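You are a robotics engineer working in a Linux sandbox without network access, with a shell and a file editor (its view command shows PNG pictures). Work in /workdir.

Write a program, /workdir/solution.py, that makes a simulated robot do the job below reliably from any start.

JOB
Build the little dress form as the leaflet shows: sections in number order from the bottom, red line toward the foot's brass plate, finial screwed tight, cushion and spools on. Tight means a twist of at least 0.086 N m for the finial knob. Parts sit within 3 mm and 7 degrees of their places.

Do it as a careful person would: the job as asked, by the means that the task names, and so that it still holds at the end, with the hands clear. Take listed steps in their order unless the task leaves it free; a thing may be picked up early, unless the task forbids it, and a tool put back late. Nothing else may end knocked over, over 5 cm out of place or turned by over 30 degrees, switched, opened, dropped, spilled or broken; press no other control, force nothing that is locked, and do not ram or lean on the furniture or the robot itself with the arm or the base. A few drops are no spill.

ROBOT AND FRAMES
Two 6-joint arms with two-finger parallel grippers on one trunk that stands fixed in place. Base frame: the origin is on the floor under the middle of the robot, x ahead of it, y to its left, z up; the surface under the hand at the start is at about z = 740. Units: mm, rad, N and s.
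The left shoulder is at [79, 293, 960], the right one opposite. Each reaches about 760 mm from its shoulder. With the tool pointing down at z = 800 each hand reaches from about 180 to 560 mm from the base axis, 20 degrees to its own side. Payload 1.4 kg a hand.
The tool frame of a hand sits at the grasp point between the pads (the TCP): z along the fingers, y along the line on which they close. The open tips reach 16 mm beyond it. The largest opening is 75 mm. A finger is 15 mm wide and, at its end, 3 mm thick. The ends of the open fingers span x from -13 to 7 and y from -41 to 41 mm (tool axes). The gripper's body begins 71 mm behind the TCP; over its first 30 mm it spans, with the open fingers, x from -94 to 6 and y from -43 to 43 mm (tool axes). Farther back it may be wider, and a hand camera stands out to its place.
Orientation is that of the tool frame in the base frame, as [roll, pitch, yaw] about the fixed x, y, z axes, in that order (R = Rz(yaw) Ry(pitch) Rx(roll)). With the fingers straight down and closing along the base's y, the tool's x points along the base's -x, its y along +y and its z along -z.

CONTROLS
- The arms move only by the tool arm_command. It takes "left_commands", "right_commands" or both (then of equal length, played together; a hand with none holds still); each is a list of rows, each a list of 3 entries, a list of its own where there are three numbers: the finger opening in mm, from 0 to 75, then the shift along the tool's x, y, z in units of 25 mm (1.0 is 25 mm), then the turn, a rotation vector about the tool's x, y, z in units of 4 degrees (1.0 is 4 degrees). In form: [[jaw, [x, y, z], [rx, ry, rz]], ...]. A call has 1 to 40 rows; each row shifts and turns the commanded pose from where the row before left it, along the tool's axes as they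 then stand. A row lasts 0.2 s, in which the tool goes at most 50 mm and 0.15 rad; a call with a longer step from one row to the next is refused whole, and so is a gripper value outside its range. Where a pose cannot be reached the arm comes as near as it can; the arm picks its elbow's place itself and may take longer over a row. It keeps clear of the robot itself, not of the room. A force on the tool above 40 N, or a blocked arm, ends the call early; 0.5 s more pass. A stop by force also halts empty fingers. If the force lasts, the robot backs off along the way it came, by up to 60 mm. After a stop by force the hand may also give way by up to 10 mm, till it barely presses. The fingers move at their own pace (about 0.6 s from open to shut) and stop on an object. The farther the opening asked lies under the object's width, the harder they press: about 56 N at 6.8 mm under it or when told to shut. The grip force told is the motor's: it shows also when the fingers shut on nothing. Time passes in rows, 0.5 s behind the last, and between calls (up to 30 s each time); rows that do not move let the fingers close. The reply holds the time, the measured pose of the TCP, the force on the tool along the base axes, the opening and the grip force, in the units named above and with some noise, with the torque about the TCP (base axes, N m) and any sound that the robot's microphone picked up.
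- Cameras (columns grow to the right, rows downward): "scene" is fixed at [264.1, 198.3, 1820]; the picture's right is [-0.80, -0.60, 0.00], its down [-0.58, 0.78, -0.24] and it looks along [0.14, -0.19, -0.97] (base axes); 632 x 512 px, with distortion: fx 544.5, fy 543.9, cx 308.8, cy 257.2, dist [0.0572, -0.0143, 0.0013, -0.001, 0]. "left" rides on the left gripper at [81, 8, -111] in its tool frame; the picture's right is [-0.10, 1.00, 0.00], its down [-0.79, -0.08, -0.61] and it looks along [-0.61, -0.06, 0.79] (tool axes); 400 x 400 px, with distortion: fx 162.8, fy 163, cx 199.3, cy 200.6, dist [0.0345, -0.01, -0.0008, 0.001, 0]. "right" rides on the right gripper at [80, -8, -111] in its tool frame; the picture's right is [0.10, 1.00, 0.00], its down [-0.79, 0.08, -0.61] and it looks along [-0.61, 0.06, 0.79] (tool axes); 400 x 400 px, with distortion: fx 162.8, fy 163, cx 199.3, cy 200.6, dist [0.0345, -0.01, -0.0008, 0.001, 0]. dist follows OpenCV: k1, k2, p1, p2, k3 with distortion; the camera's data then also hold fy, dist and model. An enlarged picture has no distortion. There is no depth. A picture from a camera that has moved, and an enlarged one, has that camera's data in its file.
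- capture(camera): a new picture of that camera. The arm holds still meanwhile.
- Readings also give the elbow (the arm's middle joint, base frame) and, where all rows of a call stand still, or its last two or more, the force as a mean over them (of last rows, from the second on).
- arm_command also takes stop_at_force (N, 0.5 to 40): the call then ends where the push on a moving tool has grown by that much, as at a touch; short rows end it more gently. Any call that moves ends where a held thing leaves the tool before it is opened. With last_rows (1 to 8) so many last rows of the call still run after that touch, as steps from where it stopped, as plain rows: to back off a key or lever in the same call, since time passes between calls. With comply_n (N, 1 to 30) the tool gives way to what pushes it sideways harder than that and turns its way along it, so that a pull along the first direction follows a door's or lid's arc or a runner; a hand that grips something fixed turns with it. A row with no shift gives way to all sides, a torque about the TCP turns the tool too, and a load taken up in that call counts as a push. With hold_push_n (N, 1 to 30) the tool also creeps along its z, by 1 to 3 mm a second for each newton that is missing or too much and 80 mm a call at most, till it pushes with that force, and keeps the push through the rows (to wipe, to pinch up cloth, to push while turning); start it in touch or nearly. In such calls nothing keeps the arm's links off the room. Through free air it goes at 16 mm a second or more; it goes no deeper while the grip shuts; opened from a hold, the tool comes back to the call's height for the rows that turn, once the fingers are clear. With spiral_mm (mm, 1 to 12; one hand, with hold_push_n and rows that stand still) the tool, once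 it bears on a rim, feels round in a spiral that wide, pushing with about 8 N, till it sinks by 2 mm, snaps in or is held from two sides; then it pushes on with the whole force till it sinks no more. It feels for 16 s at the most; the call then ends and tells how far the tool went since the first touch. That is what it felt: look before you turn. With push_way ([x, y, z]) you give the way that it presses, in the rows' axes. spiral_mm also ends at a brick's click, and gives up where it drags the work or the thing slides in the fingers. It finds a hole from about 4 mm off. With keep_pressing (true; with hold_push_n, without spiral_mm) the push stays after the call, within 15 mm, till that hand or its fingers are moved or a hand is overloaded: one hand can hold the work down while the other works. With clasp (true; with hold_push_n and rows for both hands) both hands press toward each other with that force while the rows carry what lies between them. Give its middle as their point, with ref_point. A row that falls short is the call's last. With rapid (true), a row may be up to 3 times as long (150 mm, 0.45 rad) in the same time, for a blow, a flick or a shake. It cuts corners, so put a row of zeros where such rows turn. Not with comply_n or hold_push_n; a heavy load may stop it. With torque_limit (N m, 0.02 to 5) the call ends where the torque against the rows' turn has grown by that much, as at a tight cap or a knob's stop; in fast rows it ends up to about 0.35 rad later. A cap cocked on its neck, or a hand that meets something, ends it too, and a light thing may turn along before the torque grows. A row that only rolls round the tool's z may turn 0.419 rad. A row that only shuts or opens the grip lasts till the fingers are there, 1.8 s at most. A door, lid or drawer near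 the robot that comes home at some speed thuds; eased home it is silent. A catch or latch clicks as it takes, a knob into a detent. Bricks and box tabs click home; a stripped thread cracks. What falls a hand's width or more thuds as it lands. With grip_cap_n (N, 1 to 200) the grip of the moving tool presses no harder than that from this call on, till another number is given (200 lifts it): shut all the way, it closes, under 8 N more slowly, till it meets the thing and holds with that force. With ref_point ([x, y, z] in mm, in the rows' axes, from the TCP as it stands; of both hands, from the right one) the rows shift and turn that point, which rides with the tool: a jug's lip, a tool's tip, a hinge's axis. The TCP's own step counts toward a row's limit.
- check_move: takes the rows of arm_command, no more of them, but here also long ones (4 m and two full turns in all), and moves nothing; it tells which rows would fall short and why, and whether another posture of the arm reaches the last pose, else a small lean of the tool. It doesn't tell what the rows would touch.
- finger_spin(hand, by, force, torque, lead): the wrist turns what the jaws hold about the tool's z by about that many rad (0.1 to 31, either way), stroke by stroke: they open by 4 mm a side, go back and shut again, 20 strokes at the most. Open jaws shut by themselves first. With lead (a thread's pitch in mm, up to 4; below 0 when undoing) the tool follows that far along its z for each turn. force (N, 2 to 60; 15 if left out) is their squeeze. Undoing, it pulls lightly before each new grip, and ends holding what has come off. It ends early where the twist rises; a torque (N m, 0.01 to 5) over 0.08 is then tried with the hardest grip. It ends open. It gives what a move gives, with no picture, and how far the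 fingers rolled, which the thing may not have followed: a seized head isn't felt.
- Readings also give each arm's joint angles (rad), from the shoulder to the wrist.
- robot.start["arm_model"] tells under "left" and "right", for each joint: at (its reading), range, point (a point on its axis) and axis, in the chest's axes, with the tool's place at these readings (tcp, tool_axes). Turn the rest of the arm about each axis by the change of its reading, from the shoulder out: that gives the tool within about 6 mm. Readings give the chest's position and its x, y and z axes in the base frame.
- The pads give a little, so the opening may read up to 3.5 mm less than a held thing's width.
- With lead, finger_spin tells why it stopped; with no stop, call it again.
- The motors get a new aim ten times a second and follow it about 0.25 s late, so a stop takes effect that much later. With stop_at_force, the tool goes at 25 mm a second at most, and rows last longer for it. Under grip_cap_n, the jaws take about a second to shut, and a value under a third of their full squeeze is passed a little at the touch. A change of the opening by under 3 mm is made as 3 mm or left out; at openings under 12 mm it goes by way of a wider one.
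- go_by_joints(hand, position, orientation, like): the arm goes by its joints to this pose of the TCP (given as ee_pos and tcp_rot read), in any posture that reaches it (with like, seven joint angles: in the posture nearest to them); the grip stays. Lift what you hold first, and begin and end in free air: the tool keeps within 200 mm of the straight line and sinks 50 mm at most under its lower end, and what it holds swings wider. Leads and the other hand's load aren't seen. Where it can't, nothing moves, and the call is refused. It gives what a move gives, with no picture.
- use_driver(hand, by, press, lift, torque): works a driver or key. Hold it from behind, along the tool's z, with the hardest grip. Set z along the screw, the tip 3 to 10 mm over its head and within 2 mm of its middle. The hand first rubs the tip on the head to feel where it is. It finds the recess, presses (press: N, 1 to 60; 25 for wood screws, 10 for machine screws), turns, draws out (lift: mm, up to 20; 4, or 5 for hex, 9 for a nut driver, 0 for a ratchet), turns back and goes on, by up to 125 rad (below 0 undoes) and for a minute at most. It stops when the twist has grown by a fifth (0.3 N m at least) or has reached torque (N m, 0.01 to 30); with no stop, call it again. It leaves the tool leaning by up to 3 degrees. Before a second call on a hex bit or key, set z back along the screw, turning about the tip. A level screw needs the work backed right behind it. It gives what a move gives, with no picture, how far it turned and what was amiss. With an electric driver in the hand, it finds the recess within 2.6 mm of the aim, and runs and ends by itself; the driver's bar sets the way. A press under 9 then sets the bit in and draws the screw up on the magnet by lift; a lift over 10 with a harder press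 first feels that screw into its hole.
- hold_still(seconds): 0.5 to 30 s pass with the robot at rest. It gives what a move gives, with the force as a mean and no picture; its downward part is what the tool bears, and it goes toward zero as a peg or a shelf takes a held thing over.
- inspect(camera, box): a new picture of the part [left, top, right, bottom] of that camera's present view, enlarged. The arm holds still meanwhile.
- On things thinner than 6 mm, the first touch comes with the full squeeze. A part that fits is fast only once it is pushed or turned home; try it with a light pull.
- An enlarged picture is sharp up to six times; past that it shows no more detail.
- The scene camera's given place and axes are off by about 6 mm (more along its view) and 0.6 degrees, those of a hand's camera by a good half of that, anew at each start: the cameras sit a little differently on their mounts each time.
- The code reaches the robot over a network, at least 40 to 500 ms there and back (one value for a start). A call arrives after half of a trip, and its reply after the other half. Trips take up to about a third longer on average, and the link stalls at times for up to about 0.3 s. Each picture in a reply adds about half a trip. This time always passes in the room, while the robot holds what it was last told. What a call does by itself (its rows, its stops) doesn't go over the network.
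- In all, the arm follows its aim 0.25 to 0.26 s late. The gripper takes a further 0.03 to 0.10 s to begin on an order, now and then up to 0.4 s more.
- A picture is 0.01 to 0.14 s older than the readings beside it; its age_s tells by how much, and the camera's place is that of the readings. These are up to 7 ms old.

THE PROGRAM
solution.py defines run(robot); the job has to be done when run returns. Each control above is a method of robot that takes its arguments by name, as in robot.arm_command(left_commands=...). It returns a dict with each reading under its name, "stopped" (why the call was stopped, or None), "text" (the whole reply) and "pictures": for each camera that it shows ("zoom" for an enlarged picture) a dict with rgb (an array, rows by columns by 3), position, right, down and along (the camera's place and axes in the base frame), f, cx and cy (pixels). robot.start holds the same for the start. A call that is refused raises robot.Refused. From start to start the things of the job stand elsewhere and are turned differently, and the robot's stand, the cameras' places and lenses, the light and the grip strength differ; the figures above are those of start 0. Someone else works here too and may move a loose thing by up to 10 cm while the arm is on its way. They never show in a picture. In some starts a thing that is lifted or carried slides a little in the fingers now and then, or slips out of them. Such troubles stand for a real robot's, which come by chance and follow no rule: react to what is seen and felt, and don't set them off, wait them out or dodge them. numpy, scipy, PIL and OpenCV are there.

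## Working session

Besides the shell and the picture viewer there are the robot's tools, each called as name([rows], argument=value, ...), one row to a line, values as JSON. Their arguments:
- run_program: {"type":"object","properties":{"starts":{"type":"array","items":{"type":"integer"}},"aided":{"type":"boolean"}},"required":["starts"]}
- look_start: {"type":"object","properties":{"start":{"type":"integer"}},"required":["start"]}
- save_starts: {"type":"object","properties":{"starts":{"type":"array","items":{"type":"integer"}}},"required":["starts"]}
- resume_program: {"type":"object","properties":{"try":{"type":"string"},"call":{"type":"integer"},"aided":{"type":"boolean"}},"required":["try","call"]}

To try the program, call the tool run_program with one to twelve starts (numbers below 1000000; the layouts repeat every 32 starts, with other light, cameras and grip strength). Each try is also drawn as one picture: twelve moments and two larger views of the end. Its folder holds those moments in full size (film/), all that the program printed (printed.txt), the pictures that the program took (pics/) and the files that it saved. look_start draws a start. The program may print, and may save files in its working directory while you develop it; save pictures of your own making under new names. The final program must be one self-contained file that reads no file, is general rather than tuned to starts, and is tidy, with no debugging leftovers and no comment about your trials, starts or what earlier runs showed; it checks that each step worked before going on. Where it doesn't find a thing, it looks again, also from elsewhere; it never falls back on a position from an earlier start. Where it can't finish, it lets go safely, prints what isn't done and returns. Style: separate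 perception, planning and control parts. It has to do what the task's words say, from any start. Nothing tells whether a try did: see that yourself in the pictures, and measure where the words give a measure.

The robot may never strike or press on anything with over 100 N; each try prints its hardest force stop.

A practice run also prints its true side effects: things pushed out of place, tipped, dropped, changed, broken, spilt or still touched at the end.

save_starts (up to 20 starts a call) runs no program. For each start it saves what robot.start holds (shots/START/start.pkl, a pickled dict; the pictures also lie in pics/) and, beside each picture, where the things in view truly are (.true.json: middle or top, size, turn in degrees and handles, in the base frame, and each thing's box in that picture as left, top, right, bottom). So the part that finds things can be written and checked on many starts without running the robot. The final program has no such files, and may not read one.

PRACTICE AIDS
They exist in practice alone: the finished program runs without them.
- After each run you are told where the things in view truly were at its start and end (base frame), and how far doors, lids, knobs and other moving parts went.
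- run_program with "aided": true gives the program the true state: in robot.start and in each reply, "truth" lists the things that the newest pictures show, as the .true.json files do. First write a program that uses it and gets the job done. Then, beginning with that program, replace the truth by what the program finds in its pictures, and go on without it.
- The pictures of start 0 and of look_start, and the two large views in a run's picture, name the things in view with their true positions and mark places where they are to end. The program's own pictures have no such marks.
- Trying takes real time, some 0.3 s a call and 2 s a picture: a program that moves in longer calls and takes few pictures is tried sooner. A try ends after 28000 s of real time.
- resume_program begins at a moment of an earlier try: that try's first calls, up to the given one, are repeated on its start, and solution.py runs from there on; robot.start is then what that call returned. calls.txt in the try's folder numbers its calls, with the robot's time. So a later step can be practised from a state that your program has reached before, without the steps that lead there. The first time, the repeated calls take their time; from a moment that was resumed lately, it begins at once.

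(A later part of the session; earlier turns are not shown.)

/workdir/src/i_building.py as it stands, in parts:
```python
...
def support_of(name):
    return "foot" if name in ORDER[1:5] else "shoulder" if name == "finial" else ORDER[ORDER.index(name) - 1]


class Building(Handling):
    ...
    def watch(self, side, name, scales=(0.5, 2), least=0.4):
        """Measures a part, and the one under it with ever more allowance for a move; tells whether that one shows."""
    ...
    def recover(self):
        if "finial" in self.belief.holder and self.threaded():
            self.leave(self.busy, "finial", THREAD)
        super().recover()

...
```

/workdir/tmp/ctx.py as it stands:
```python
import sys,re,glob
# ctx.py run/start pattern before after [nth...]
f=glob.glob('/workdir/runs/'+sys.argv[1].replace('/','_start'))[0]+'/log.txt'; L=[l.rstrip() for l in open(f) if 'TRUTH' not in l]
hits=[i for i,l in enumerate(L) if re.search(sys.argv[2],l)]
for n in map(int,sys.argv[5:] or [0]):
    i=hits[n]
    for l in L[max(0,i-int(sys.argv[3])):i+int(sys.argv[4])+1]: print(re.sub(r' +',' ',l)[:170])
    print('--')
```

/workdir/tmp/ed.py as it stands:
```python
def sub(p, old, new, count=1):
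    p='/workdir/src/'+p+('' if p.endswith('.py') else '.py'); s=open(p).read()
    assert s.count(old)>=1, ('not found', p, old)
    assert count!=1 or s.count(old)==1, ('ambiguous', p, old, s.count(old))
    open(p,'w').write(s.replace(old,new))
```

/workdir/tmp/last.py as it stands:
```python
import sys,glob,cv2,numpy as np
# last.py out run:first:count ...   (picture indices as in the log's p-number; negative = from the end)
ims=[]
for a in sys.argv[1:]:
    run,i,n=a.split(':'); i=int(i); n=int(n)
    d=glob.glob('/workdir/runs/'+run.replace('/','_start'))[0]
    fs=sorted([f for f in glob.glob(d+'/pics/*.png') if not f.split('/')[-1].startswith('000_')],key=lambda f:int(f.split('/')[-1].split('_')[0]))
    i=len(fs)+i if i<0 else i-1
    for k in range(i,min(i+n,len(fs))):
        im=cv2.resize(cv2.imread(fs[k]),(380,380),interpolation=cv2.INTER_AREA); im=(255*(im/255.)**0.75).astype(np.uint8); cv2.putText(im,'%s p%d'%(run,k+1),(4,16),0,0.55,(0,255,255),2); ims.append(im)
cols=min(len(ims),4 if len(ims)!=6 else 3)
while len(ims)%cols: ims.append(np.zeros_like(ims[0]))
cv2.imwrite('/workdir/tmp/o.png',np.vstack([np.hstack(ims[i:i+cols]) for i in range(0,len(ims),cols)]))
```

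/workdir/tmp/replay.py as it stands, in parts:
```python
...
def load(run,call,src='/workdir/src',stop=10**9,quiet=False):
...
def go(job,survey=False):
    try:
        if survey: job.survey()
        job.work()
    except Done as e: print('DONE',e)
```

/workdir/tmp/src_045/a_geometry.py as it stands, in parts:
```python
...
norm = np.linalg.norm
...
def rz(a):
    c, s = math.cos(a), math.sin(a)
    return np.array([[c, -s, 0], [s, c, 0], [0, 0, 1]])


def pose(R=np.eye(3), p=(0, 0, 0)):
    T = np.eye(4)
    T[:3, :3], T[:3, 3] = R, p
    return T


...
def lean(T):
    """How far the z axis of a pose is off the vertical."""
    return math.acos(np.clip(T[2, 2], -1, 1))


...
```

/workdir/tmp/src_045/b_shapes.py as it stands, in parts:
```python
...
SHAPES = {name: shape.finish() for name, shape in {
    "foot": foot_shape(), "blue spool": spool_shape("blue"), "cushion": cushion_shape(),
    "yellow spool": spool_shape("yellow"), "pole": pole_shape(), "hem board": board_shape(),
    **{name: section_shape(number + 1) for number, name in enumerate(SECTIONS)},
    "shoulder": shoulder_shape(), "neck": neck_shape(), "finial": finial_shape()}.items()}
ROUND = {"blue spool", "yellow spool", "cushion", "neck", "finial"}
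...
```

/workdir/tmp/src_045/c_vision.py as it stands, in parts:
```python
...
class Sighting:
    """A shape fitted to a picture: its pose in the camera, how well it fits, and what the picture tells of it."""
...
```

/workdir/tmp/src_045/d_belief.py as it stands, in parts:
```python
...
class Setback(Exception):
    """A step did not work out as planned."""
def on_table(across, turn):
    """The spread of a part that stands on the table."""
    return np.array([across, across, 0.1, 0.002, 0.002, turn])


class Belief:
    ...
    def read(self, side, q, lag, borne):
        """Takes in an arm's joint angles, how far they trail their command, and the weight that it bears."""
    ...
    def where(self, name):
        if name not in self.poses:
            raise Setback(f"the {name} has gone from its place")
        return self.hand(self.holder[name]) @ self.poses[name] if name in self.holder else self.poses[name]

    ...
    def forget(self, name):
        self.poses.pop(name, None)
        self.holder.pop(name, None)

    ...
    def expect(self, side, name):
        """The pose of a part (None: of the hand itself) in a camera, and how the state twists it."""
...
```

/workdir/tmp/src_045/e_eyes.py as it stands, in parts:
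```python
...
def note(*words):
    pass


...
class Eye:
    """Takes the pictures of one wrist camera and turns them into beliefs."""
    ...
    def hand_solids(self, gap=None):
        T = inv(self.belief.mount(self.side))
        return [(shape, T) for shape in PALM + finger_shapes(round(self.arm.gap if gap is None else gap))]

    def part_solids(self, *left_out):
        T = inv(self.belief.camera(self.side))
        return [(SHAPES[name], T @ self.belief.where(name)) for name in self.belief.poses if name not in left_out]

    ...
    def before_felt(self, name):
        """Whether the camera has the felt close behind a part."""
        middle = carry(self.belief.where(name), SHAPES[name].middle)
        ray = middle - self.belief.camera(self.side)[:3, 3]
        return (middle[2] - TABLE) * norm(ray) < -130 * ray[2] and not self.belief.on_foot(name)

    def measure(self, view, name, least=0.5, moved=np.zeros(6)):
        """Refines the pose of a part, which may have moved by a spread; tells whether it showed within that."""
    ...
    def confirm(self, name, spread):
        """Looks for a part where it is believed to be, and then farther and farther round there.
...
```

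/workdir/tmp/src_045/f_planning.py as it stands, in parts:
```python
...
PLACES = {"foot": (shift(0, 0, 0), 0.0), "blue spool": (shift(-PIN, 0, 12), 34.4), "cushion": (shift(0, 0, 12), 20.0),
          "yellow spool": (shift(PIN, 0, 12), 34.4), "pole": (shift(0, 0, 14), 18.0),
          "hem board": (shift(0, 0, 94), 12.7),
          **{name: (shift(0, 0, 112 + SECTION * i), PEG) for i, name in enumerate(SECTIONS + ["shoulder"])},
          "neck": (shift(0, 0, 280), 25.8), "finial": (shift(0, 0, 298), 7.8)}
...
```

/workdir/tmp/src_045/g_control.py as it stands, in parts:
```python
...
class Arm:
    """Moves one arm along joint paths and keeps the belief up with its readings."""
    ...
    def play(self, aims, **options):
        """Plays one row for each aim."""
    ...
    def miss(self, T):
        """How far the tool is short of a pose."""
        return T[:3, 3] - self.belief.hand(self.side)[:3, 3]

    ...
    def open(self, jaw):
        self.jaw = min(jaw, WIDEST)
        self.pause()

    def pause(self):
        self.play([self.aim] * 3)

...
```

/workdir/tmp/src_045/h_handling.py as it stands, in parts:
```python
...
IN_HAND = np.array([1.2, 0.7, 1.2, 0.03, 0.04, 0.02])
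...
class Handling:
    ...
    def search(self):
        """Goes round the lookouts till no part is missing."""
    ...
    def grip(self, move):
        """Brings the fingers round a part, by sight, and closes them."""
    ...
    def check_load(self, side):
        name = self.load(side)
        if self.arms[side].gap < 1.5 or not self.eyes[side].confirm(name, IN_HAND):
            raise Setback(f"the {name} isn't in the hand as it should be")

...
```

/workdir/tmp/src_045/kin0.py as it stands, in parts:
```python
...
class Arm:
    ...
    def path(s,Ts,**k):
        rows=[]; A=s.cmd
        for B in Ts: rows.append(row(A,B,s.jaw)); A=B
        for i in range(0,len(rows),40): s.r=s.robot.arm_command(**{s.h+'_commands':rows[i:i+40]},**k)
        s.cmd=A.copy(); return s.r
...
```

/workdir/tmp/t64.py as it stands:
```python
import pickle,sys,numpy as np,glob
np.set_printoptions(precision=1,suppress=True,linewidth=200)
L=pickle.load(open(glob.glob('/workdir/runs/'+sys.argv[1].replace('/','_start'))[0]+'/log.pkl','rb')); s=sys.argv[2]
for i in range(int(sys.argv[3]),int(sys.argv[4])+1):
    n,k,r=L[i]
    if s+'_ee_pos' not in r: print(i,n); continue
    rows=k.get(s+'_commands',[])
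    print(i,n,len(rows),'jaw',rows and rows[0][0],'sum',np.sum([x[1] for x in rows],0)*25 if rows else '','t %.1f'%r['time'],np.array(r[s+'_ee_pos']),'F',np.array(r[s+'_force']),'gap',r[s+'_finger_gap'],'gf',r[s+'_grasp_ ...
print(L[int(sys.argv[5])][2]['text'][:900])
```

View /workdir/tmp/o.png

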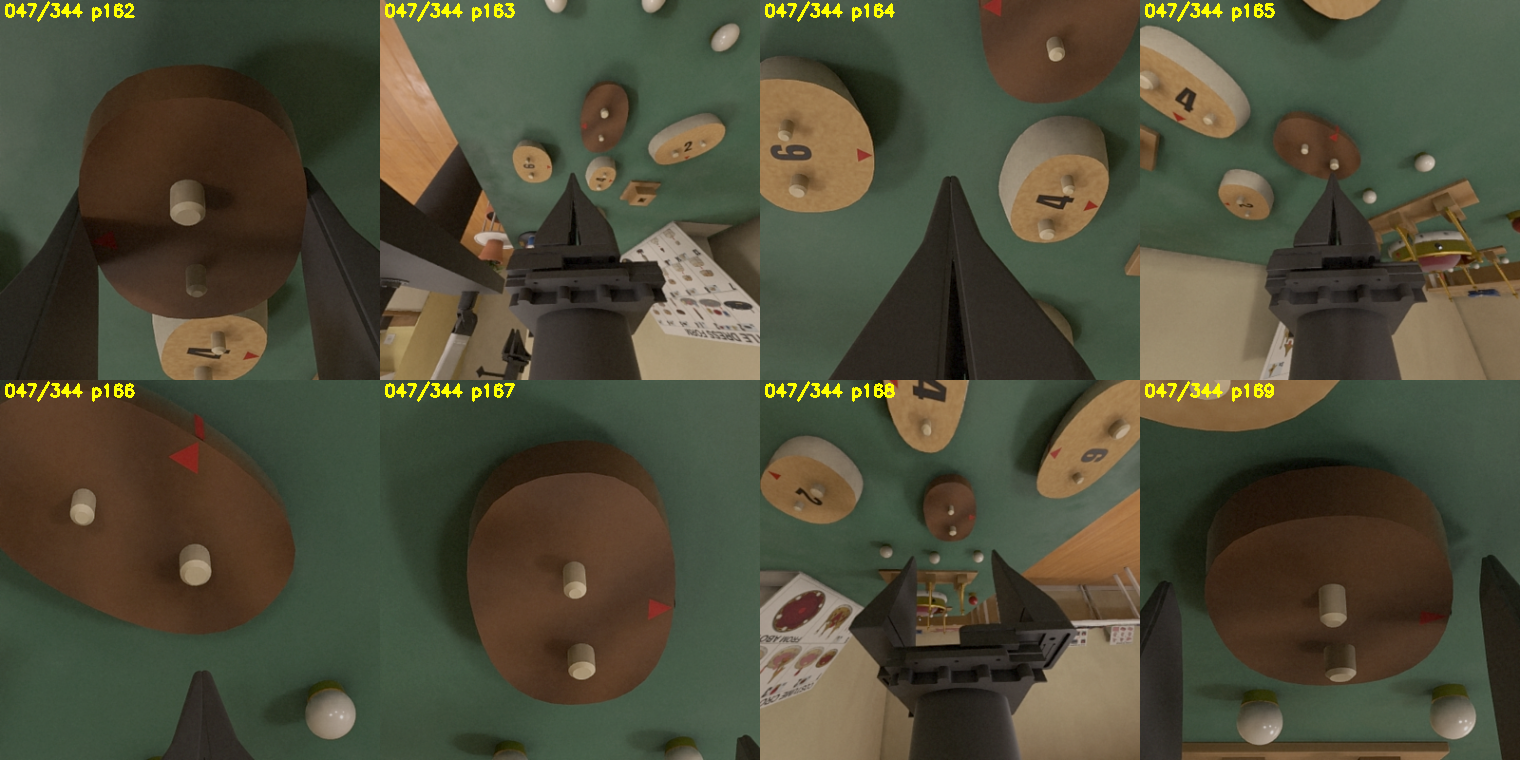

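```bash
cd /workdir; python3 tmp/t64.py 047/344 left 457 466 458 | cut -c1-170 | head -12; cat tmp/replay.py | head -60; cat > tmp/t71.py <<'E'
import pickle,glob,numpy as np
for f in sorted(glob.glob('runs/04[3-7]_*/log.pkl')):
    L=pickle.load(open(f,'rb'))
    for i,(n,k,r) in enumerate(L):
        if r.get('stopped') and 'left the tool' in r['stopped']:
            s='left' if 'left hand' in r['stopped'] else 'right'
            print(f[5:17],[x[2].get(s+'_finger_gap') for x in L[i-1:i+5] if s+'_finger_gap' in x[2]],end=' | ')
E
python3 tmp/t71.py
```

```text
457 inspect
458 arm_command 26 jaw 0.0 sum [-442.  -179.    11.7] t 860.4 [411.6 438.6 806.9] F [ 0.  -0.7  0.3] gap 28.6 gf 0.0 {}
459 arm_command 3 jaw 0.0 sum [0. 0. 0.] t 861.8 [411.6 439.  807. ] F [ 0.8  1.  -0.5] gap 4.6 gf 0.1 {}
460 arm_command 6 jaw 0.0 sum [-13.9   0.2 -51.6] t 863.9 [411.4 438.9 852. ] F [ 0.1 -0.7 -0.4] gap 0.0 gf 17.8 {}
461 capture
462 inspect
463 arm_command 31 jaw 0.0 sum [-13.2   6.1  79.1] t 872.0 [454.4 470.4 783.3] F [-1.1 -1.2  1.3] gap 0.0 gf 17.5 {}
464 go_by_joints 0 jaw [] sum  t 873.0 [454.4 470.5 783.3] F [-1.2 -0.3  0.1] gap 0.0 gf 17.5 {}
465 capture
466 arm_command 19 jaw 0.0 sum [ 5.4 -0.7  8.5] t 878.0 [456.1 472.2 772.9] F [1.1 0.5 0. ] gap 0.0 gf 17.9 {}
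time: 860.4
left_ee_pos: [411.6, 438.6, 806.9]
"""offline replay of a recorded try from a checkpoint:  from replay import *; job,r=load('024/10',380,src)"""
import sys,os,glob,pickle,numpy as np,cv2
class Done(BaseException): pass
class Stub:
    class Refused(Exception): pass
    def __init__(s,d,call,stop=10**9):
        s.L=pickle.load(open(d+'/log.pkl','rb')); s.i=call; s.stop=stop
        s.fs=sorted([f for f in glob.glob(d+'/pics/*.png') if not f.split('/')[-1].startswith('000_')],key=lambda f:int(f.split('/')[-1].split('_')[0]))
        s.p=sum(1 for n,k,r in s.L[1:call+1] if r.get('pictures'))
        s.start=pickle.load(open('/workdir/shots/0/start.pkl','rb'))
        for c,p in s.L[0][2]['pictures'].items(): s.start['pictures'][c].update({k:v for k,v in p.items() if k!='rgb'})
        s.start.update({k:v for k,v in s.L[0][2].items() if k!='pictures'})
    def __getattr__(s,name):
        if name.startswith('__'): raise AttributeError(name)
        def call(**k):
            s.i+=1
            if s.i>=len(s.L) or s.i>s.stop: raise Done('end')
            n,kk,r=s.L[s.i]
            if n!=name: raise Done('diverged at %d: %s vs %s'%(s.i,n,name))
            if r.get('pictures'):
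                for c in r['pictures']: r['pictures'][c]['rgb']=cv2.imread(s.fs[s.p])[:,:,::-1].copy()
                s.p+=1
            return r
        return call
def load(run,call,src='/workdir/src',stop=10**9,quiet=False):
    sys.path.insert(0,src)
    import z_dev as Z
    d='/workdir/runs/'+run.replace('/','_start')
    cks=sorted(f for f in glob.glob(d+'/ck_*') if int(f.split('ck_')[1][:4])<=call)
    n=int(cks[-1].split('ck_')[1][:4]) if cks else 0
    stub=Stub(d,n,stop); r=Z.Dev(stub); r.n=n; r.pic=stub.p
    Z.DEV.update(robot=r,out=open('/dev/null','w') if quiet else sys.stdout)
    for m in list(sys.modules.values()):
        if (getattr(m,'__file__','') or '').startswith(src) and hasattr(m,'note'): m.note=Z._note
    job=Z.DEV['job']=Z.Job(r)
    if cks: Z.restore(job,cks[-1])
    return job,r,Z
def go(job,survey=False):
    try:
        if survey: job.survey()
        job.work()
    except Done as e: print('DONE',e)
043_start227 [19.8, 0.0, 0.0, 0.0] | 043_start227 [20.0, 0.0, 0.0, 0.0] | 043_start229 [23.0, 0.0, 75.0] | 043_start231 [0.0, 0.0, 0.0] | 043_start234 [43.6, 25.6, 0.0] | 043_start242 [18.9, 0.0, 75.0] | 044_start232 [0.0, 0.0, 0.0] | 044_start235 [40.6, 22.6, 0.0] | 044_start237 [14.6, 0.0, 0.0, 0.0] | 044_start239 [38.3, 18.1, 0.0] | 044_start245 [27.7, 9.8, 0.0, 0.0] | 044_start246 [43.6, 25.6, 0.0] | 045_start325 [36.4, 15.4, 0.0] | 045_start327 [21.4, 0.0, 0.0, 0.0] | 045_start327 [17.2, 0.0, 0.0, 0.0] | 045_start332 [40.8, 22.8, 0.0] | 045_start338 [0.0, 0.0, 0.0] | 047_start344 [0.0, 0.0, 0.0] | 047_start344 [0.0, 0.0, 0.0] | 047_start344 [28.6, 4.6, 0.0] | 047_start347 [57.6, 49.1, 31.5, 0.0] | 
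```

```bash
cd /workdir; cp -r src tmp/src_047; cd tmp; cat > e48.py <<'E'
from ed import sub
sub('g_control','''    def pause(self):
        self.play([self.aim] * 3)
''','''    def pause(self):
        self.play([self.aim] * 3)

    def await_fingers(self):
        """Fingers that have lost their load close slowly under a gentle grip; waits till they are still."""
        for _ in range(8):
            before = self.gap
            self.pause()
            if abs(self.gap - before) < 0.5:
                break
''')
sub('h_handling','''        arm.pause()
        if name and (arm.gap''','''        arm.await_fingers()
        if name and (arm.gap''')
sub('h_handling','''    def check_load(self, side):
        name = self.load(side)
        if self.arms[side].gap < 1.5 or not self.eyes[side].confirm(name, IN_HAND):
''','''    def check_load(self, side, by_sight=True):
        name = self.load(side)
        if self.arms[side].gap < 1.5 or by_sight and not self.eyes[side].confirm(name, IN_HAND):
''')
sub('h_handling','''        if by_sight:
            self.check_load(side)
''','''        self.check_load(side, by_sight)
''')
sub('c_vision','''        self.outline = outline  # dev
''','''        self.outline = outline  # dev

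    @property
    def score(self):
        """How well the edges fit, with the red and brass marks counting extra."""
        return self.quality + 0.2 * self.marked
''')
sub('e_eyes','''sighting.quality + 0.2 * sighting.marked, name''','''sighting.score, name''')
sub('e_eyes','''        return any(self.measure(view, name, least, spread * scale) for scale, least in looks)
''','''        found = any(self.measure(view, name, least, spread * scale) for scale, least in looks)
        return found and not self.turned_round(view, name)

    def turned_round(self, view, name):
        """Whether a part that stands on the table fits the picture better with its front and back swapped."""
        if name in ROUND or name == "pole" or name in self.belief.holder or lean(self.belief.where(name)) > 0.1:
            return False
        seen, others = self.belief.expect(self.side, name)[0], self.hand_solids() + self.part_solids(name)
        believed, swapped = (Sighting(view, SHAPES[name], seen @ pose(rz(turn)), np.diag(on_table(3, 0.05)) ** 2,
                                      others, self.before_felt(name), 5.0).score for turn in (0, math.pi))
        note("way round", name, believed, swapped)
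        return swapped > believed + 0.05
''')
E
python3 e48.py; cat > t72.py <<'E'
import sys; sys.path.insert(0,'/workdir/tmp')
from replay import *
run,call,stop=sys.argv[1],int(sys.argv[2]),int(sys.argv[3])
job,r,Z=load(run,call,'/workdir/src',stop,False)
import g_control, e_eyes
g_control.Arm.await_fingers=g_control.Arm.pause
old=e_eyes.Eye.turned_round
def tr(self,view,name):
    old(self,view,name); return False
e_eyes.Eye.turned_round=tr
go(job)
E
(timeout 500 python3 t72.py 047/344 474 500 | grep "way round\|DONE" | cut -c1-100 > a.txt; timeout 400 python3 t72.py 047/344 190 440 | grep "way round\|DONE" | cut -c1-100 >> a.txt) & (timeout 550 python3 t72.py 047/358 200 720 | grep "way round\|DONE" | cut -c1-100 > b.txt); wait; cat a.txt b.txt | sed 's/.*way round//' | paste - - - -; grep -n "def on_table" -A4 ../src/*.py
```

```text
 hem board 0.59 1.13 	 hem board 0.65 0.85 	DONE end	 hem board 1.15 0.63 
 hem board 1.00 0.60 	 hem board 1.13 0.62 	 section 6 1.17 0.25 	 section 6 1.16 0.31 
 section 6 1.10 0.24 	 section 5 1.16 0.38 	 section 5 1.15 0.49 	 section 5 1.13 0.37 
 section 4 1.18 0.48 	 section 4 1.17 0.40 	 section 4 1.09 0.49 	 section 7 1.18 0.41 
 section 7 1.15 0.46 	 section 7 1.15 0.42 	 section 2 1.18 0.41 	 section 2 1.18 0.49 
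DONE end	 section 4 1.15 0.45 	 section 4 1.16 0.42 	 section 4 1.07 0.48 
 hem board 1.13 0.63 	 hem board 1.11 0.66 	 section 1 1.13 0.30 	 section 1 1.10 0.37 
 section 2 1.13 0.40 	 section 2 1.15 0.45 	 section 3 1.16 0.40 	 section 3 1.15 0.44 
 section 4 1.12 0.52 	 section 4 1.13 0.53 	 section 5 1.17 0.48 	 section 5 1.05 0.75 
 section 5 1.03 0.43 	 section 5 1.02 0.52 	 section 6 1.10 0.40 	 section 6 0.81 0.47 
 section 7 1.10 0.40 	 section 7 1.09 0.49 	 shoulder 1.00 0.62 	 shoulder 0.96 0.52 
DONE end			
../src/d_belief.py:24:def on_table(across, turn):
../src/d_belief.py-25-    """The spread of a part that stands on the table."""
../src/d_belief.py-26-    return np.array([across, across, 0.1, 0.002, 0.002, turn])
../src/d_belief.py-27-
../src/d_belief.py-28-
```

```bash
cd /workdir; for r in 047/358 ; do python3 tmp/ctx.py $r "blue spool doesn" 24 0 | cut -c1-120 | grep -v "measure blue"; done;  python3 tmp/ctx.py 047/358 "section 5 doesn" 16 0 | cut -c1-120 | grep -v "measure section 5";  python3 tmp/ctx.py 047/353 "won't go" 44 0 | cut -c1-120 | grep -v "measure"; python3 tmp/ctx.py 044/225 "sit right" 24 0 | cut -c1-120 | head -12;  python3 tmp/t64.py 044/225 right 258 268 258 | cut -c1-150 | head -11; cat tmp/t2.py
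```

```text
[c219 p93 t397] settle [ 0.5 0.7 -0.2]
[c222 p94 t400] at [ 0. 0.9 -3.3]
[c223 p94 t402] again glide [-0.2 1.9 -2.4]
[c224 p94 t403] again glide [0.7 0.4 2.1]
[c225 p94 t408] again ease [-0.8 -1.9 2.2]
[c226 p94 t409] again glide [ 0.4 -1.3 2.4]
[c227 p94 t412] gripped blue spool gap 28.40 width 28.69 force [ 3. -1.2 0.6] moved [-0.8 -0.6 -1.2]
[c230 p95 t415] lifted blue spool gap 28.40 force [ 0.4 0.4 -1.1] moved [ 0. -0. -1. -0.4 -0.2 -0. ]
[c234 p97 t422] measure foot q=0.66 n=205 px=0.49 True 3.55 chi=1
[c236 p98 t428] measure foot q=0.63 n=170 px=0.43 True 1.37 chi=3
[c236 p98 t428] align [ 0.9 0.3 41.8 -0.1 -0.4 0. ]
[c237 p98 t434] down 31.90 [-2.4 -0.1 27. ] force [ 1.5 -1.6 0.6]
[c239 p98 t444] down -0.50 [-1.6 -0.5 0.4] force [-0.4 0.6 2.8]
[c241 p99 t446] measure foot q=0.86 n=95 px=0.30 True 1.39 chi=20
[c241 p99 t446] seated [-2.8 -0.1 0.4 0.2 -0.2 -0. ]
[c245 p100 t451] measure foot q=0.72 n=114 px=0.30 True 1.25 chi=5
[c245 p100 t451] left [-2.5 0.1 0.4 -0. -0.4 -0. ]
[c245 p100 t451] SETBACK the blue spool doesn't sit right
--
[c498 p186 t1006] measure section 4 q=0.90 n=229 px=0.32 True 2.72 chi=0
[c500 p187 t1012] measure section 4 q=0.85 n=244 px=0.25 True 1.08 chi=0
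[c500 p187 t1012] align [-1.3 0.6 14.1 -0.1 0.2 0.3]
[c502 p188 t1017] measure section 4 q=0.86 n=228 px=0.25 True 0.74 chi=2
[c502 p188 t1017] align [-0.6 0.7 13.5 0.2 0.1 0.1]
[c503 p188 t1023] down 5.50 [-3.9 -2.6 -0.2] force [-0.9 -0.4 1.2]
[c505 p189 t1024] measure section 4 q=0.31 n=32 px=0.21 False 0.81 chi=2
[c505 p189 t1024] measure section 4 q=0.79 n=131 px=0.21 True 2.34 chi=11
[c505 p189 t1024] seated [ 0.3 -0.5 0.4 -1.4 1.3 -0.2]
[c509 p190 t1030] measure section 4 q=0.30 n=45 px=0.24 False 1.03 chi=8
[c509 p190 t1030] measure section 4 q=0.42 n=64 px=0.24 True 2.42 chi=5
[c509 p190 t1030] left [ 3.3 -0.4 0.7 -0. 1.1 0.9]
[c509 p190 t1030] SETBACK the section 5 doesn't sit right
--
[c294 p115 t467] align [-0.6 -1.1 25.1 -0.2 0.2 -0. ]
[c296 p116 t472] align [-0.4 -2.1 25.1 -0.2 0.2 -0. ]
[c298 p117 t476] align [ 0.1 1.6 26.7 0.2 -0.2 0. ]
[c300 p118 t480] align [ 0.3 0.1 26.5 -0.1 -0. 0. ]
[c301 p118 t486] down 17.50 [-2.8 0.1 16.8] force [0.6 0.3 2.3]
[c302 p118 t491] down 17.50 [-2. 0. 16.7] force [-0.9 0.8 1.2]
[c303 p118 t495] down 17.50 [-3.2 -0.9 15.9] force [-0.9 0.9 1.9]
[c305 p119 t496] seated [-2.2 -1.3 16. -0. -2.4 0. ]
[c308 p120 t503] align [-0.1 1.3 25.6 0.2 -0.1 0. ]
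[c310 p121 t507] align [ 1.1 -0.6 25.2 -0.1 -0.2 -0. ]
[c312 p122 t511] align [-0.6 -1.3 24.8 -0.2 -0.1 0. ]
[c314 p123 t516] align [-0. 1.1 26.6 0.1 0.2 0. ]
[c315 p123 t522] down 17.50 [-4.1 -2.6 16.7] force [-0.4 0.6 2.6]
[c316 p123 t526] down 17.50 [-4.2 -1.2 16.7] force [-0.2 -0.4 1.9]
[c317 p123 t530] down 17.50 [-2.1 -1.4 16.5] force [-0.8 0. 2.7]
[c319 p124 t532] seated [-2. -1.9 16.3 -0.6 -0.1 -0. ]
[c322 p125 t538] align [-0.6 0.5 26.9 0.1 0.1 -0. ]
[c323 p125 t544] down 17.50 [-1.7 -0.7 16.2] force [ 0. -0.5 2.8]
[c324 p125 t548] down 17.50 [-2.8 -1.5 16.3] force [ 0.2 -0.4 2.8]
[c325 p125 t552] down 17.50 [-2.5 -1.3 16.4] force [ 0.6 -0.3 4.1]
[c327 p126 t553] seated [-2.4 -1.4 16.1 -0.6 0.1 -0. ]
[c328 p126 t555] SETBACK the cushion won't go on
--
[c257 p101 t411] measure foot q=0.00 n=0 px=0.20 False 3.33 chi=1
[c257 p101 t411] align [ 0.7 1.3 42.4 -0.2 -0.9 -0. ]
[c259 p102 t416] measure blue spool q=0.93 n=197 px=0.31 True 0.81 chi=0
[c259 p102 t416] measure foot q=0.00 n=0 px=0.19 False 3.33 chi=0
[c259 p102 t416] align [-0.8 1.3 38.9 0.1 0.1 0. ]
[c261 p103 t420] measure blue spool q=0.91 n=186 px=0.33 True 0.80 chi=0
[c261 p103 t420] measure foot q=0.00 n=0 px=0.20 False 3.34 chi=0
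[c261 p103 t420] align [-0.2 -3.2 43. -0.2 -0.2 -0. ]
[c263 p104 t424] measure blue spool q=0.90 n=192 px=0.31 True 0.80 chi=0
[c263 p104 t424] measure foot q=0.00 n=0 px=0.19 False 3.33 chi=0
[c263 p104 t424] align [-0.9 -1. 37.4 0.2 0.5 0. ]
[c264 p104 t430] down 31.90 [-13.3 1.7 13.5] force [ 0.3 1.2 -0.9]
258 arm_command 17 jaw 0.0 sum [ 2.  -1.2  0.3] t 415.6 [352.8  84.6 802.4] F [-0.4 -1.   1. ] gap 28.3 gf 14.3 {}
259 inspect
260 arm_command 17 jaw 0.0 sum [-0.5 -1.1 -0.8] t 419.8 [356.9  84.6 806.2] F [-1.4 -1.4  0.1] gap 28.3 gf 13.6 {}
261 inspect
262 arm_command 19 jaw 0.0 sum [2.1 1.7 0.7] t 424.4 [354.6  83.8 800.9] F [ 0.1  0.9 -0.4] gap 28.3 gf 13.6 {}
263 inspect
264 arm_command 22 jaw 0.0 sum [26.5  1.1  6.9] t 429.7 [345.8  72.3 779.3] F [ 0.3  1.2 -0.9] gap 28.3 gf 13.7 {}
265 arm_command 30 jaw 0.0 sum [25.1 -1.5 19.9] t 436.3 [355.2  84.6 767.2] F [0.9 1.3 1.1] gap 28.3 gf 13.8 {}
266 arm_command 22 jaw 0.0 sum [ 2.9 -1.2 -2. ] t 441.3 [356.2  83.8 767.3] F [0.9 0.9 2.1] gap 28.3 gf 13.8 {}
267 arm_command 22 jaw 0.0 sum [ 2.1  0.3 -2.3] t 446.4 [355.2  84.3 766.9] F [-0.5 -1.3  3.3] gap 28.3 gf 13.5 {}
268 arm_command 4 jaw 0.0 sum [-26.1  -1.4  -2.5] t 447.8 [355.5  85.1 767.6] F [ 0.5 -1.1 -0.7] gap 28.3 gf 13.4 {}
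import sys,pickle; sys.path.insert(0,'/workdir/src')
from z_dev import *
np.set_printoptions(precision=3,suppress=True,linewidth=200)
run,side,a,b=sys.argv[1],sys.argv[2],int(sys.argv[3]),int(sys.argv[4])
L=pickle.load(open('/workdir/runs/%s/log.pkl'%run.replace('/','_start'),'rb'))
for i in range(a,b):
    n,k,rr=L[i]
    if side+'_joint angles' in rr:
        q=np.delete(rr[side+'_joint angles'],2)-np.array([0,0,1,1,1,0])*math.pi/2
        if side=='left': q=q*[-1,1,1,1,-1,-1]
        extra=''
        if n=='go_by_joints':
            T=pose(Rotation.from_euler('xyz',k['orientation']).as_matrix(),k['position']); extra='aim %s'%joints(side,T)[0]
        if n=='arm_command': extra='rows %d'%len(k.get(side+'_commands',[]))
        print(i,n[:6],'t%.2f'%rr['time'],q,np.round(rr[side+'_ee_pos'],1),extra,rr['stopped'] or '')
    for c,p in (rr.get('pictures') or {}).items():
        T=pose(np.array([p['right'],p['down'],p['along']]).T,p['position'])@inv(MOUNT[side])
        print(i,n[:6],'t%.2f'%rr.get('time',0),joints(side,T)[0],T[:3,3].round(1),'age',p.get('age_s'))
```

```bash
cd /workdir; python3 tmp/ctx.py 044/225 "sit right" 44 0 | cut -c1-120 | head -22 | grep -v "measure [sh]"; python3 tmp/last.py 044/225:98:8; python3 tmp/t2.py 044/225 left 262 267 | cut -c1-150;python3 tmp/t2.py 044/225 right 262 267 | cut -c1-150
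```

```text
[c235 p94 t350] ===== make_handy blue spool
[c235 p94 t350] plan blue spool fit right 2.89 0.82 0.00
[c235 p94 t350] ===== add blue spool
[c235 p94 t350] plan blue spool fit right 2.89 0.82 0.00
[c239 p95 t378] measure blue spool q=0.91 n=286 px=0.20 True 2.83 chi=1
[c241 p96 t383] settle [ 0.1 0.4 -2.1]
[c244 p97 t386] measure blue spool q=0.83 n=253 px=0.18 True 1.60 chi=1
[c244 p97 t386] at [-0.4 -0.2 -4.5]
[c245 p97 t387] again glide [0.5 0.6 2.3]
[c246 p97 t388] again glide [-0. -0.3 2.3]
[c247 p97 t392] again ease [0. 0.2 0.4]
[c248 p97 t395] gripped blue spool gap 28.30 width 28.55 force [-2.1 -0.4 -0.2] moved [ 0. 0.2 -0.7]
[c251 p98 t397] measure blue spool q=0.84 n=234 px=0.17 True 2.80 chi=8
[c251 p98 t397] lifted blue spool gap 28.30 force [ 0.8 0.2 -1.2] moved [ 0.2 0.2 -3.4 0.1 5. -0. ]
[c254 p99 t404] measure blue spool q=0.97 n=244 px=0.17 True 2.02 chi=4
[c255 p100 t404] measure blue spool q=0.94 n=158 px=0.38 True 0.77 chi=0
[c255 p100 t404] measure foot q=0.00 n=0 px=0.23 False 3.51 chi=0
[c255 p100 t404] measure foot q=0.28 n=1 px=0.23 False 9.38 chi=0
[c255 p100 t404] measure foot q=0.38 n=49 px=0.23 True 24.65 chi=11
[c257 p101 t411] measure blue spool q=0.93 n=197 px=0.33 True 0.81 chi=1
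[c257 p101 t411] measure foot q=0.00 n=0 px=0.20 False 3.33 chi=1
[c257 p101 t411] align [ 0.7 1.3 42.4 -0.2 -0.9 -0. ]
262 arm_co t424.40 [ 0.604 -0.192  0.326 -0.341 -0.005 -0.005] [ 246.1  429.2 1001.4] rows 0 
263 inspec t0.00 [-0.81   0.613  0.232 -0.666 -0.613 -2.072] [353.8  84.2 800.1] age 0.033
264 arm_co t429.70 [ 0.604 -0.192  0.326 -0.341 -0.005 -0.005] [ 246.1  429.2 1001.4] rows 0 
265 arm_co t436.30 [ 0.604 -0.192  0.326 -0.341 -0.005 -0.005] [ 246.1  429.2 1001.4] rows 0 
266 arm_co t441.30 [ 0.606 -0.192  0.326 -0.341 -0.005 -0.005] [ 246.1  429.2 1001.4] rows 0 
262 arm_co t424.40 [ 0.902  0.632  0.256 -1.522 -0.063 -0.086] [354.6  83.8 800.9] rows 19 
263 inspec t0.00 [ 0.904  0.634  0.258 -1.525 -0.062 -0.085] [353.9  84.2 800.1] age 0.033
264 arm_co t429.70 [ 0.902  0.663  0.283 -1.526 -0.065 -0.091] [345.8  72.3 779.3] rows 22 
265 arm_co t436.30 [ 0.899  0.709  0.305 -1.674 -0.077 -0.098] [355.2  84.6 767.2] rows 30 
266 arm_co t441.30 [ 0.894  0.709  0.31  -1.683 -0.086 -0.105] [356.2  83.8 767.3] rows 22 
```

View /workdir/tmp/o.png

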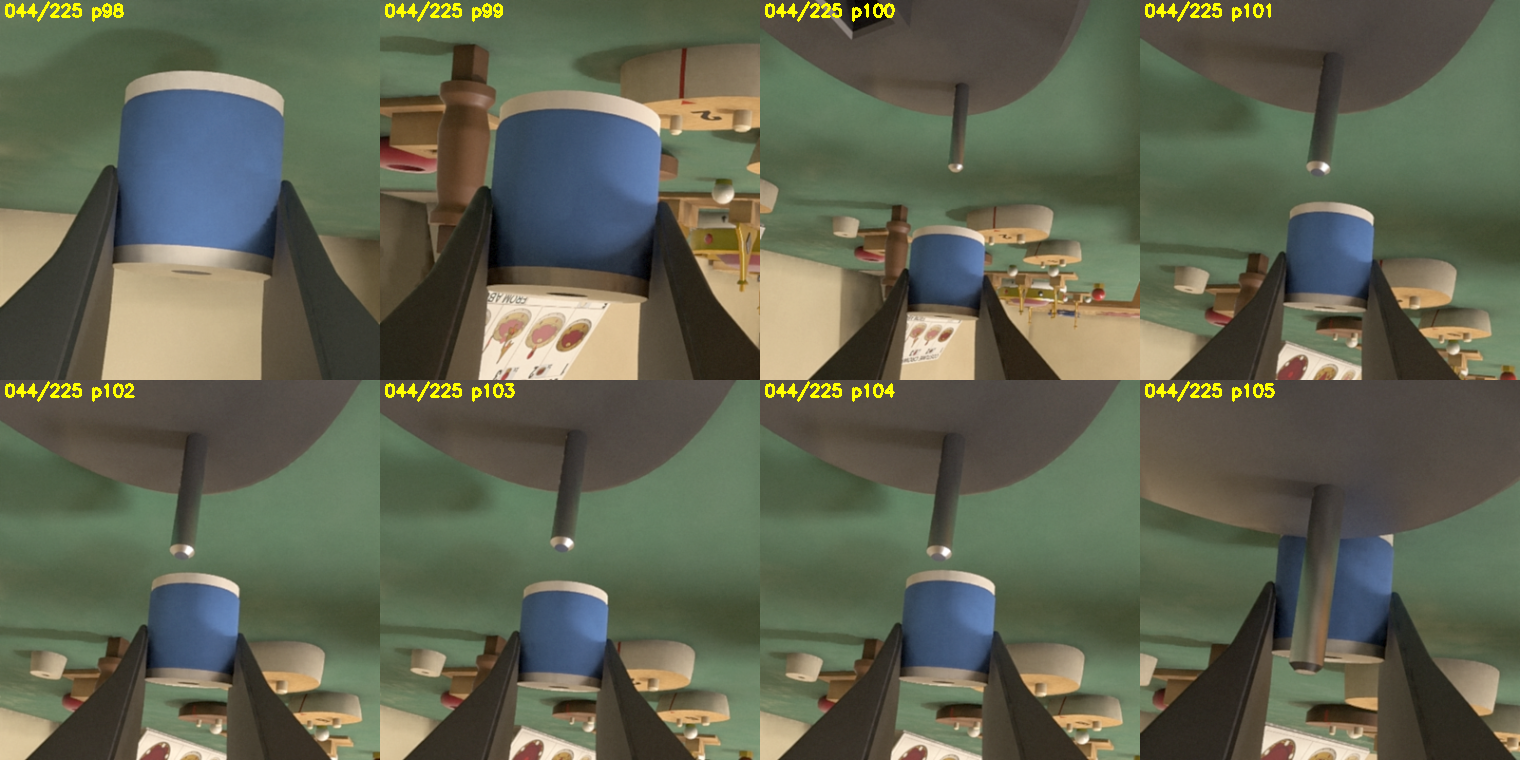

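```bash
cd /workdir; sed -n '/c273 p106/,/c330 /p' runs/044_start225/log.txt | grep "foot\|=====\|GONE" | cut -c1-130 | head -12; grep -n "foot" runs/044_start225/log.txt | sed -n '/c2[0-5][0-9] /p' | cut -c1-120 | tail -9; cat > tmp/t73.py <<'E'
import glob,re,numpy as np,collections
C=collections.Counter(); first=collections.defaultdict(list)
for f in sorted(glob.glob('runs/04[1-7]_*/log.txt')):
    L=open(f).read().split('\n'); cur=None; seq=[]
    for i,l in enumerate(L):
        m=re.search(r'===== (\w+) (.*?) *$',l)
        if m: cur=m.group(2); fl=True
        if '] align ' in l:
            seq.append('True' in L[i-1])
            if fl:
                fl=False
                prev=[x for x in L[max(0,i-9):i-2] if 'measure' in x and 'measure '+cur not in x and x.split(']')[0]==L[i-3].split(']')[0]]
                if len(prev)>1: first[cur].append((f[5:17],[re.search(r'q=(\S+) n=(\d+)',x).groups() for x in prev]))
        if '] down ' in l and seq:
            C[cur,'none' if not any(seq) else 'last' if seq[-1] else 'some']+=1
            if not any(seq): print(f[5:17],cur,L[i-2][-60:])
            seq=[]
print({k:v for k,v in C.items() if k[1]!='last'}, sum(C.values()))
for k,v in first.items(): print(k,v)
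E
python3 tmp/t73.py | cut -c1-600
```

```text
[c273 p106 t452] measure foot q=0.00 n=0 px=0.13 False 3.25  chi=2
[c276 p107 t455] ===== add blue spool 
[c282 p109 t480] measure foot q=0.16 n=23 px=1.45 False 3.25  chi=6
[c292 p113 t496] measure foot q=0.18 n=43 px=0.46 False 4.55  chi=0
[c292 p113 t496] measure foot q=0.33 n=74 px=0.46 False 9.81  chi=43
[c292 p113 t496] measure foot q=0.36 n=88 px=0.46 True 24.82  chi=11
[c294 p114 t502] measure foot q=0.31 n=77 px=0.41 True 1.80  chi=5
[c296 p115 t506] measure foot q=0.35 n=84 px=0.41 True 1.10  chi=1
[c301 p116 t523] measure foot q=0.61 n=67 px=0.30 True 1.42  chi=11
[c305 p117 t527] measure foot q=0.57 n=87 px=0.29 True 1.26  chi=4
[c305 p117 t527] ===== add cushion 
[c324 p123 t562] measure foot q=0.70 n=130 px=0.34 True 3.49  chi=28
298:[c224 p91 t330] measure foot q=0.56 n=194 px=0.48 True 7.10  chi=0
299:[c224 p91 t330] lifted foot gap 20.00 force [  0.   -0.3 -12.3] moved [ 0.4 -0.2  1.2  0.2 -0.2  0.1] 
303:[c228 p93 t337] measure foot q=0.58 n=199 px=0.47 True 5.07  chi=0
306:[c235 p94 t350] measure foot q=0.61 n=215 px=0.55 True 5.39  chi=1
351:[c255 p100 t404] measure foot q=0.00 n=0 px=0.23 False 3.51  chi=0
352:[c255 p100 t404] measure foot q=0.28 n=1 px=0.23 False 9.38  chi=0
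353:[c255 p100 t404] measure foot q=0.38 n=49 px=0.23 True 24.65  chi=11
355:[c257 p101 t411] measure foot q=0.00 n=0 px=0.20 False 3.33  chi=1
358:[c259 p102 t416] measure foot q=0.00 n=0 px=0.19 False 3.33  chi=0
044_start225 blue spool p104 t424] measure foot q=0.00 n=0 px=0.19 False 3.33  chi=0
{('blue spool', 'none'): 1} 1074
hem board [('043_start240', [('0.36', '52'), ('0.40', '58')])]
blue spool [('044_start225', [('0.00', '0'), ('0.28', '1'), ('0.38', '49')]), ('044_start225', [('0.18', '43'), ('0.33', '74'), ('0.36', '88')])]
```

```bash
cd /workdir/tmp; cat > e49.py <<'E'
from ed import sub
sub('e_eyes','believed + 0.05','believed + 0.12')
sub('i_building','''        return any(eye.measure(view, under, 0.4, spread * scale) for scale in scales)
''','''        return any(eye.measure(view, under, 0.4 if scale < 4 else 0.6, spread * scale) for scale in scales)

    def sight_seat(self, side, name, scales=(0.5, 2)):
        """Makes sure of a held part and of its seat. A foot that doesn't show has been moved."""
        if not self.watch(side, name, scales):
            self.foot_moved = support_of(name) == "foot"
            raise Setback(f"the {support_of(name)} doesn't show where it should")
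''')
sub('i_building','''            self.watch(side, name, (0.5,))
''','''            self.sight_seat(side, name)
''')
sub('i_building','''        if not self.watch(side, name, (2, 6, 16)):
            raise Setback(f"the {support_of(name)} doesn't show where it should")
''','''        self.sight_seat(side, name, (2, 6, 16))
''')
sub('i_building','''        super().recover()
''','''        super().recover()
        if self.foot_moved:
            self.foot_moved = False
            self.belief.forget("foot")
''')
sub('i_building','''    """Puts held parts on the form by sight, and works the finial."""
''','''    """Puts held parts on the form by sight, and works the finial."""

    foot_moved = False
''')
sub('i_building','''        """Wiggles a part in at its entry, and on down to a height over its seat."""
        arm, entry = self.arms[side], PLACES[name][1]
''','''        """Wiggles a part in at its entry, and on down to a height over its seat. The cushion's hole narrows late."""
        arm, entry = self.arms[side], PLACES[name][1] - 6 * (name == "cushion")
''')
E
python3 e49.py; cd ..; grep -n "=====\|SETBACK\|hoist\|DROPPED\|gripped foot\|gripped pole\|GONE\|slid" runs/047_start346/log.txt | grep -v make_handy | head -30 | cut -c1-150; python3 tmp/ctx.py 047/346 "close on the pole" 12 0 | cut -c1-130
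```

```text
226:[c136 p74 t174] ===== stage hem board 
228:[c136 p74 t174] plan hem board slide None inf None None 
249:[c161 p81 t231] ===== stage section 2 
251:[c161 p81 t231] plan section 2 slide None inf None None 
275:[c186 p88 t280] ===== place_foot foot 
288:[c198 p91 t303] gripped foot gap 19.80 width 20.00 force [2.1 0.3 2.3] moved [-0.4 -1.2 -1.1] 
290:[c201 p91 t308] SETBACK stopped in row 4 (right hand): the arm was blocked; the commanded pose is now the measured one 
308:[c220 p97 t347] ===== place_foot foot 
319:[c229 p100 t362] gripped foot gap 19.80 width 20.00 force [-2.6  2.7 -0.4] moved [ 0.4 -0.9  1.9] 
320:[c233 p100 t368] hoist 11.50 [-4.1  4.3  4.6] [  0.5   0.1 -11.4] 
349:[c248 p104 t402] plan shoulder slide None inf None None 
383:[c273 p111 t470] plan section 7 slide None inf None None 
404:[c300 p118 t526] ===== add blue spool 
409:[c303 p119 t537] SETBACK the blue spool isn't where it was 
414:[c306 p121 t539] ===== add blue spool 
447:[c333 p131 t602] ===== add cushion 
482:[c370 p143 t684] ===== add yellow spool 
512:[c399 p153 t751] ===== add pole 
522:[c417 p156 t788] gripped pole gap 0.00 width 11.40 force [-2.2  0.   0.6] moved [ -2.    2.6 -13.4] 
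523:[c417 p156 t788] SETBACK the fingers didn't close on the pole 
524:[c423 p157 t796] ===== add pole 
533:[c434 p160 t818] gripped pole gap 10.60 width 11.40 force [-1.1  0.9 -0.7] moved [ 0.3  0.2 -1.3] 
556:[c454 p168 t861] ===== add hem board 
581:[c478 p177 t911] ===== add section 1 
610:[c506 p187 t969] ===== add section 2 
644:[c535 p198 t1028] ===== add section 3 
672:[c561 p208 t1079] ===== add section 4 
697:[c588 p217 t1135] ===== add section 5 
723:[c622 p226 t1205] ===== add section 6 
745:[c647 p235 t1257] ===== add section 7 
[c399 p153 t751] left [-1. 0.6 0.8 0.1 0.4 0. ]
[c399 p153 t751] ===== add pole
[c399 p153 t751] plan pole fit left 4.21 1.08 0.01
[c406 p154 t767] measure pole q=0.87 n=210 px=0.28 True 3.00 chi=4
[c408 p155 t773] settle [-0.5 -0.5 -2.4]
[c412 p156 t777] measure pole q=0.91 n=238 px=0.33 True 1.70 chi=4
[c412 p156 t777] at [-1. -2.5 -1. ]
[c413 p156 t779] again glide [-2.1 -3.3 2.3]
[c414 p156 t781] again glide [1.5 0.1 9. ]
[c415 p156 t786] again ease [3.1 1.8 6.7]
[c416 p156 t787] again glide [ -2.8 3. -13.3]
[c417 p156 t788] gripped pole gap 0.00 width 11.40 force [-2.2 0. 0.6] moved [ -2. 2.6 -13.4]
[c417 p156 t788] SETBACK the fingers didn't close on the pole
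--
```

```bash
cd /workdir; python3 tmp/t2.py 047/346 left 407 419 | cut -c1-130; grep -n "STRETCHED" src/*.py | head -3; cat > tmp/t74.py <<'E'
import glob,re,numpy as np
R=[]
for f in sorted(glob.glob('runs/04[1-7]_*/log.txt')):
    L=open(f).read().split('\n')
    for i,l in enumerate(L):
        if '] gripped' in l:
            m=re.search(r'\[([^\[]*)\] *$',L[i-1]); v=np.array(m.group(1).split(),float)
            R.append((np.linalg.norm(v/[2.5,2.5,1.6]),v,l.split('gripped ')[1].split(' gap')[0],'SETBACK' in L[i+1] or 'SETBACK' in L[i+2] or 'SETBACK' in L[i+3],f[5:17]))
R.sort(key=lambda r:-r[0]); print(len(R),sum(r[0]>1 for r in R))
for r in R[:16]: print('%.1f'%r[0],*r[1:])
E
python3 tmp/t74.py
```

```text
407 captur t0.00 [-0.394  1.186 -0.938 -1.369 -0.343 -0.217] [732.5  71.1 916.5] age 0.118
408 arm_co t773.10 [-0.398  1.25  -0.906 -1.461 -0.352 -0.225] [735.3  68.5 877. ] rows 22 
409 arm_co t774.70 [-0.396  1.276 -0.864 -1.527 -0.354 -0.225] [735.3  69.7 852.2] rows 4 
410 arm_co t776.00 [-0.4    1.278 -0.864 -1.527 -0.354 -0.225] [734.6  68.3 851.6] rows 3 
411 arm_co t777.40 [-0.4    1.278 -0.864 -1.527 -0.354 -0.225] [734.6  68.2 851.6] rows 3 
412 inspec t0.00 [-0.399  1.269 -0.851 -1.531 -0.356 -0.225] [733.8  68.8 852.6] age 0.132
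413 arm_co t779.40 [-0.401  1.299 -0.901 -1.503 -0.363 -0.227] [734.9  66.7 848.8] rows 2 
414 arm_co t780.90 [-0.408  1.3   -0.89  -1.506 -0.365 -0.23 ] [732.   63.4 843.2] rows 3 
415 arm_co t785.50 [-0.407  1.281 -0.855 -1.527 -0.361 -0.229] [731.3  65.  845.2] rows 19 
416 arm_co t786.80 [-0.403  1.274 -0.896 -1.508 -0.363 -0.227] [737.1  66.  864.6] rows 2 
417 arm_co t788.40 [-0.403  1.272 -0.896 -1.501 -0.363 -0.227] [736.5  66.2 864.1] rows 3 
418 arm_co t789.80 [-0.401  1.272 -0.896 -1.501 -0.363 -0.227] [736.5  66.3 864.1] rows 3 
src/a_geometry.py:114:STRETCHED = -0.6
src/f_planning.py:409:                overreach = max(STRETCHED - 0.25 - self.belief.readings_for(side, now @ grasp.hand)[0][2], 0)
src/g_control.py:196:        for _ in range(8 if self.fresh and self.q[2] < STRETCHED else 0):
1551 65
8.5 [ -2.8   3.  -13.3] pole True 047_start346
2.8 [-1.7  0.5 -4.3] yellow spool False 041_start22/
2.7 [-1.7 -2.7 -3.8] shoulder False 044_start244
2.5 [-3.1 -0.3 -3.5] pole False 044_start233
2.0 [-1.8 -0.3 -3. ] cushion False 041_start16/
2.0 [-0.2 -0.1 -3.2] section 1 False 045_start337
2.0 [-1.9 -0.2 -2.9] section 5 False 041_start25/
1.9 [ 0.4 -1.6  2.9] cushion False 041_start26/
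1.9 [ 0.4  1.6 -2.9] neck False 045_start343
1.8 [ 0.1 -3.4 -2. ] foot True 047_start346
1.8 [ 0.2 -2.2  2.5] section 5 False 041_start26/
1.8 [-1.5 -2.  -2.3] foot True 041_start26/
1.7 [-1.7  0.3 -2.5] yellow spool False 044_start230
1.6 [-0.6  0.3 -2.6] yellow spool False 041_start18/
1.6 [ 0.7  3.3 -1.5] section 5 False 045_start323
1.6 [ 0.4 -1.3  2.4] blue spool False 047_start358
```

```bash
cd /workdir/tmp; cat > e50.py <<'E'
from ed import sub
sub('h_handling','''        for correct in (arm.glide, arm.glide, arm.ease, arm.glide):
            if norm(arm.miss(T) / [2.5, 2.5, 1.6]) > 1:
                correct(T)
                note("again", correct.__name__, arm.miss(T))
''','''        for correct in (arm.glide, arm.glide, arm.ease, arm.glide):
            if norm(arm.miss(T) / GRIP_PLAY) > 1:
                correct(T)
                note("again", correct.__name__, arm.miss(T))
        if norm(arm.miss(T) / GRIP_PLAY) > 4:
            raise Setback(f"the hand doesn't get to the {name}")
''')
sub('h_handling','''# Grips: one''','''# How far the hand may be off the place of a grip.
GRIP_PLAY = np.array([2.5, 2.5, 1.6])
# Grips: one''')
E
python3 e50.py; (for r in "047/346 186 245" "047/353 137 260" "047/361 137 260"; do timeout 180 python3 t72.py $r | grep "way round foot\|DONE" | cut -c1-100; done > a.txt) & (for r in "047/360 137 260" "047/363 137 260" "047/344 137 200"; do timeout 180 python3 t72.py $r | grep "way round foot\|DONE" | cut -c1-100; done > b.txt); wait; cat a.txt b.txt | sed 's/.*way round//' | paste - - - -
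```

```text
 foot 0.75 0.55 	 foot 0.72 0.54 	 foot 0.88 0.62 	 foot 0.98 0.66 
 foot 0.88 0.56 	DONE end	 foot 0.88 0.58 	 foot 0.80 0.55 
 foot 0.84 0.55 	DONE end	 foot 0.88 0.56 	 foot 0.76 0.51 
 foot 0.87 0.60 	DONE end	 foot 0.91 0.60 	 foot 0.86 0.55 
 foot 0.92 0.63 	DONE end	 foot 0.94 0.65 	 foot 0.84 0.56 
 foot 0.87 0.61 	 foot 0.65 0.65 	 foot 0.87 0.56 	DONE end
Traceback (most recent call last):
  File "/workdir/tmp/t72.py", line 11, in <module>
    go(job)
    ~~^^^^^
  File "/workdir/tmp/replay.py", line 41, in go
    job.work()
    ~~~~~~~~^^
  File "/workdir/src/j_job.py", line 128, in work
    if not self.attempt(*step) and not any(self.attempt(self.recover) for _ in range(4)):
           ~~~~~~~~~~~~^^^^^^^
  File "/workdir/src/j_job.py", line 114, in attempt
    action(*arguments)
    ~~~~~~^^^^^^^^^^^^
  File "/workdir/src/j_job.py", line 74, in find
    self.search()
    ~~~~~~~~~~~^^
  File "/workdir/src/h_handling.py", line 118, in search
    if self.clearance(side, q) > 20 and self.route(side, q):
       ~~~~~~~~~~~~~~^^^^^^^^^
  File "/workdir/src/h_handling.py", line 45, in clearance
    return self.planner.room().clearance(side, q, *self.bulk(side))
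           ^^^^^^^^^^^^^^^^^
AttributeError: 'NoneType' object has no attribute 'room'
```

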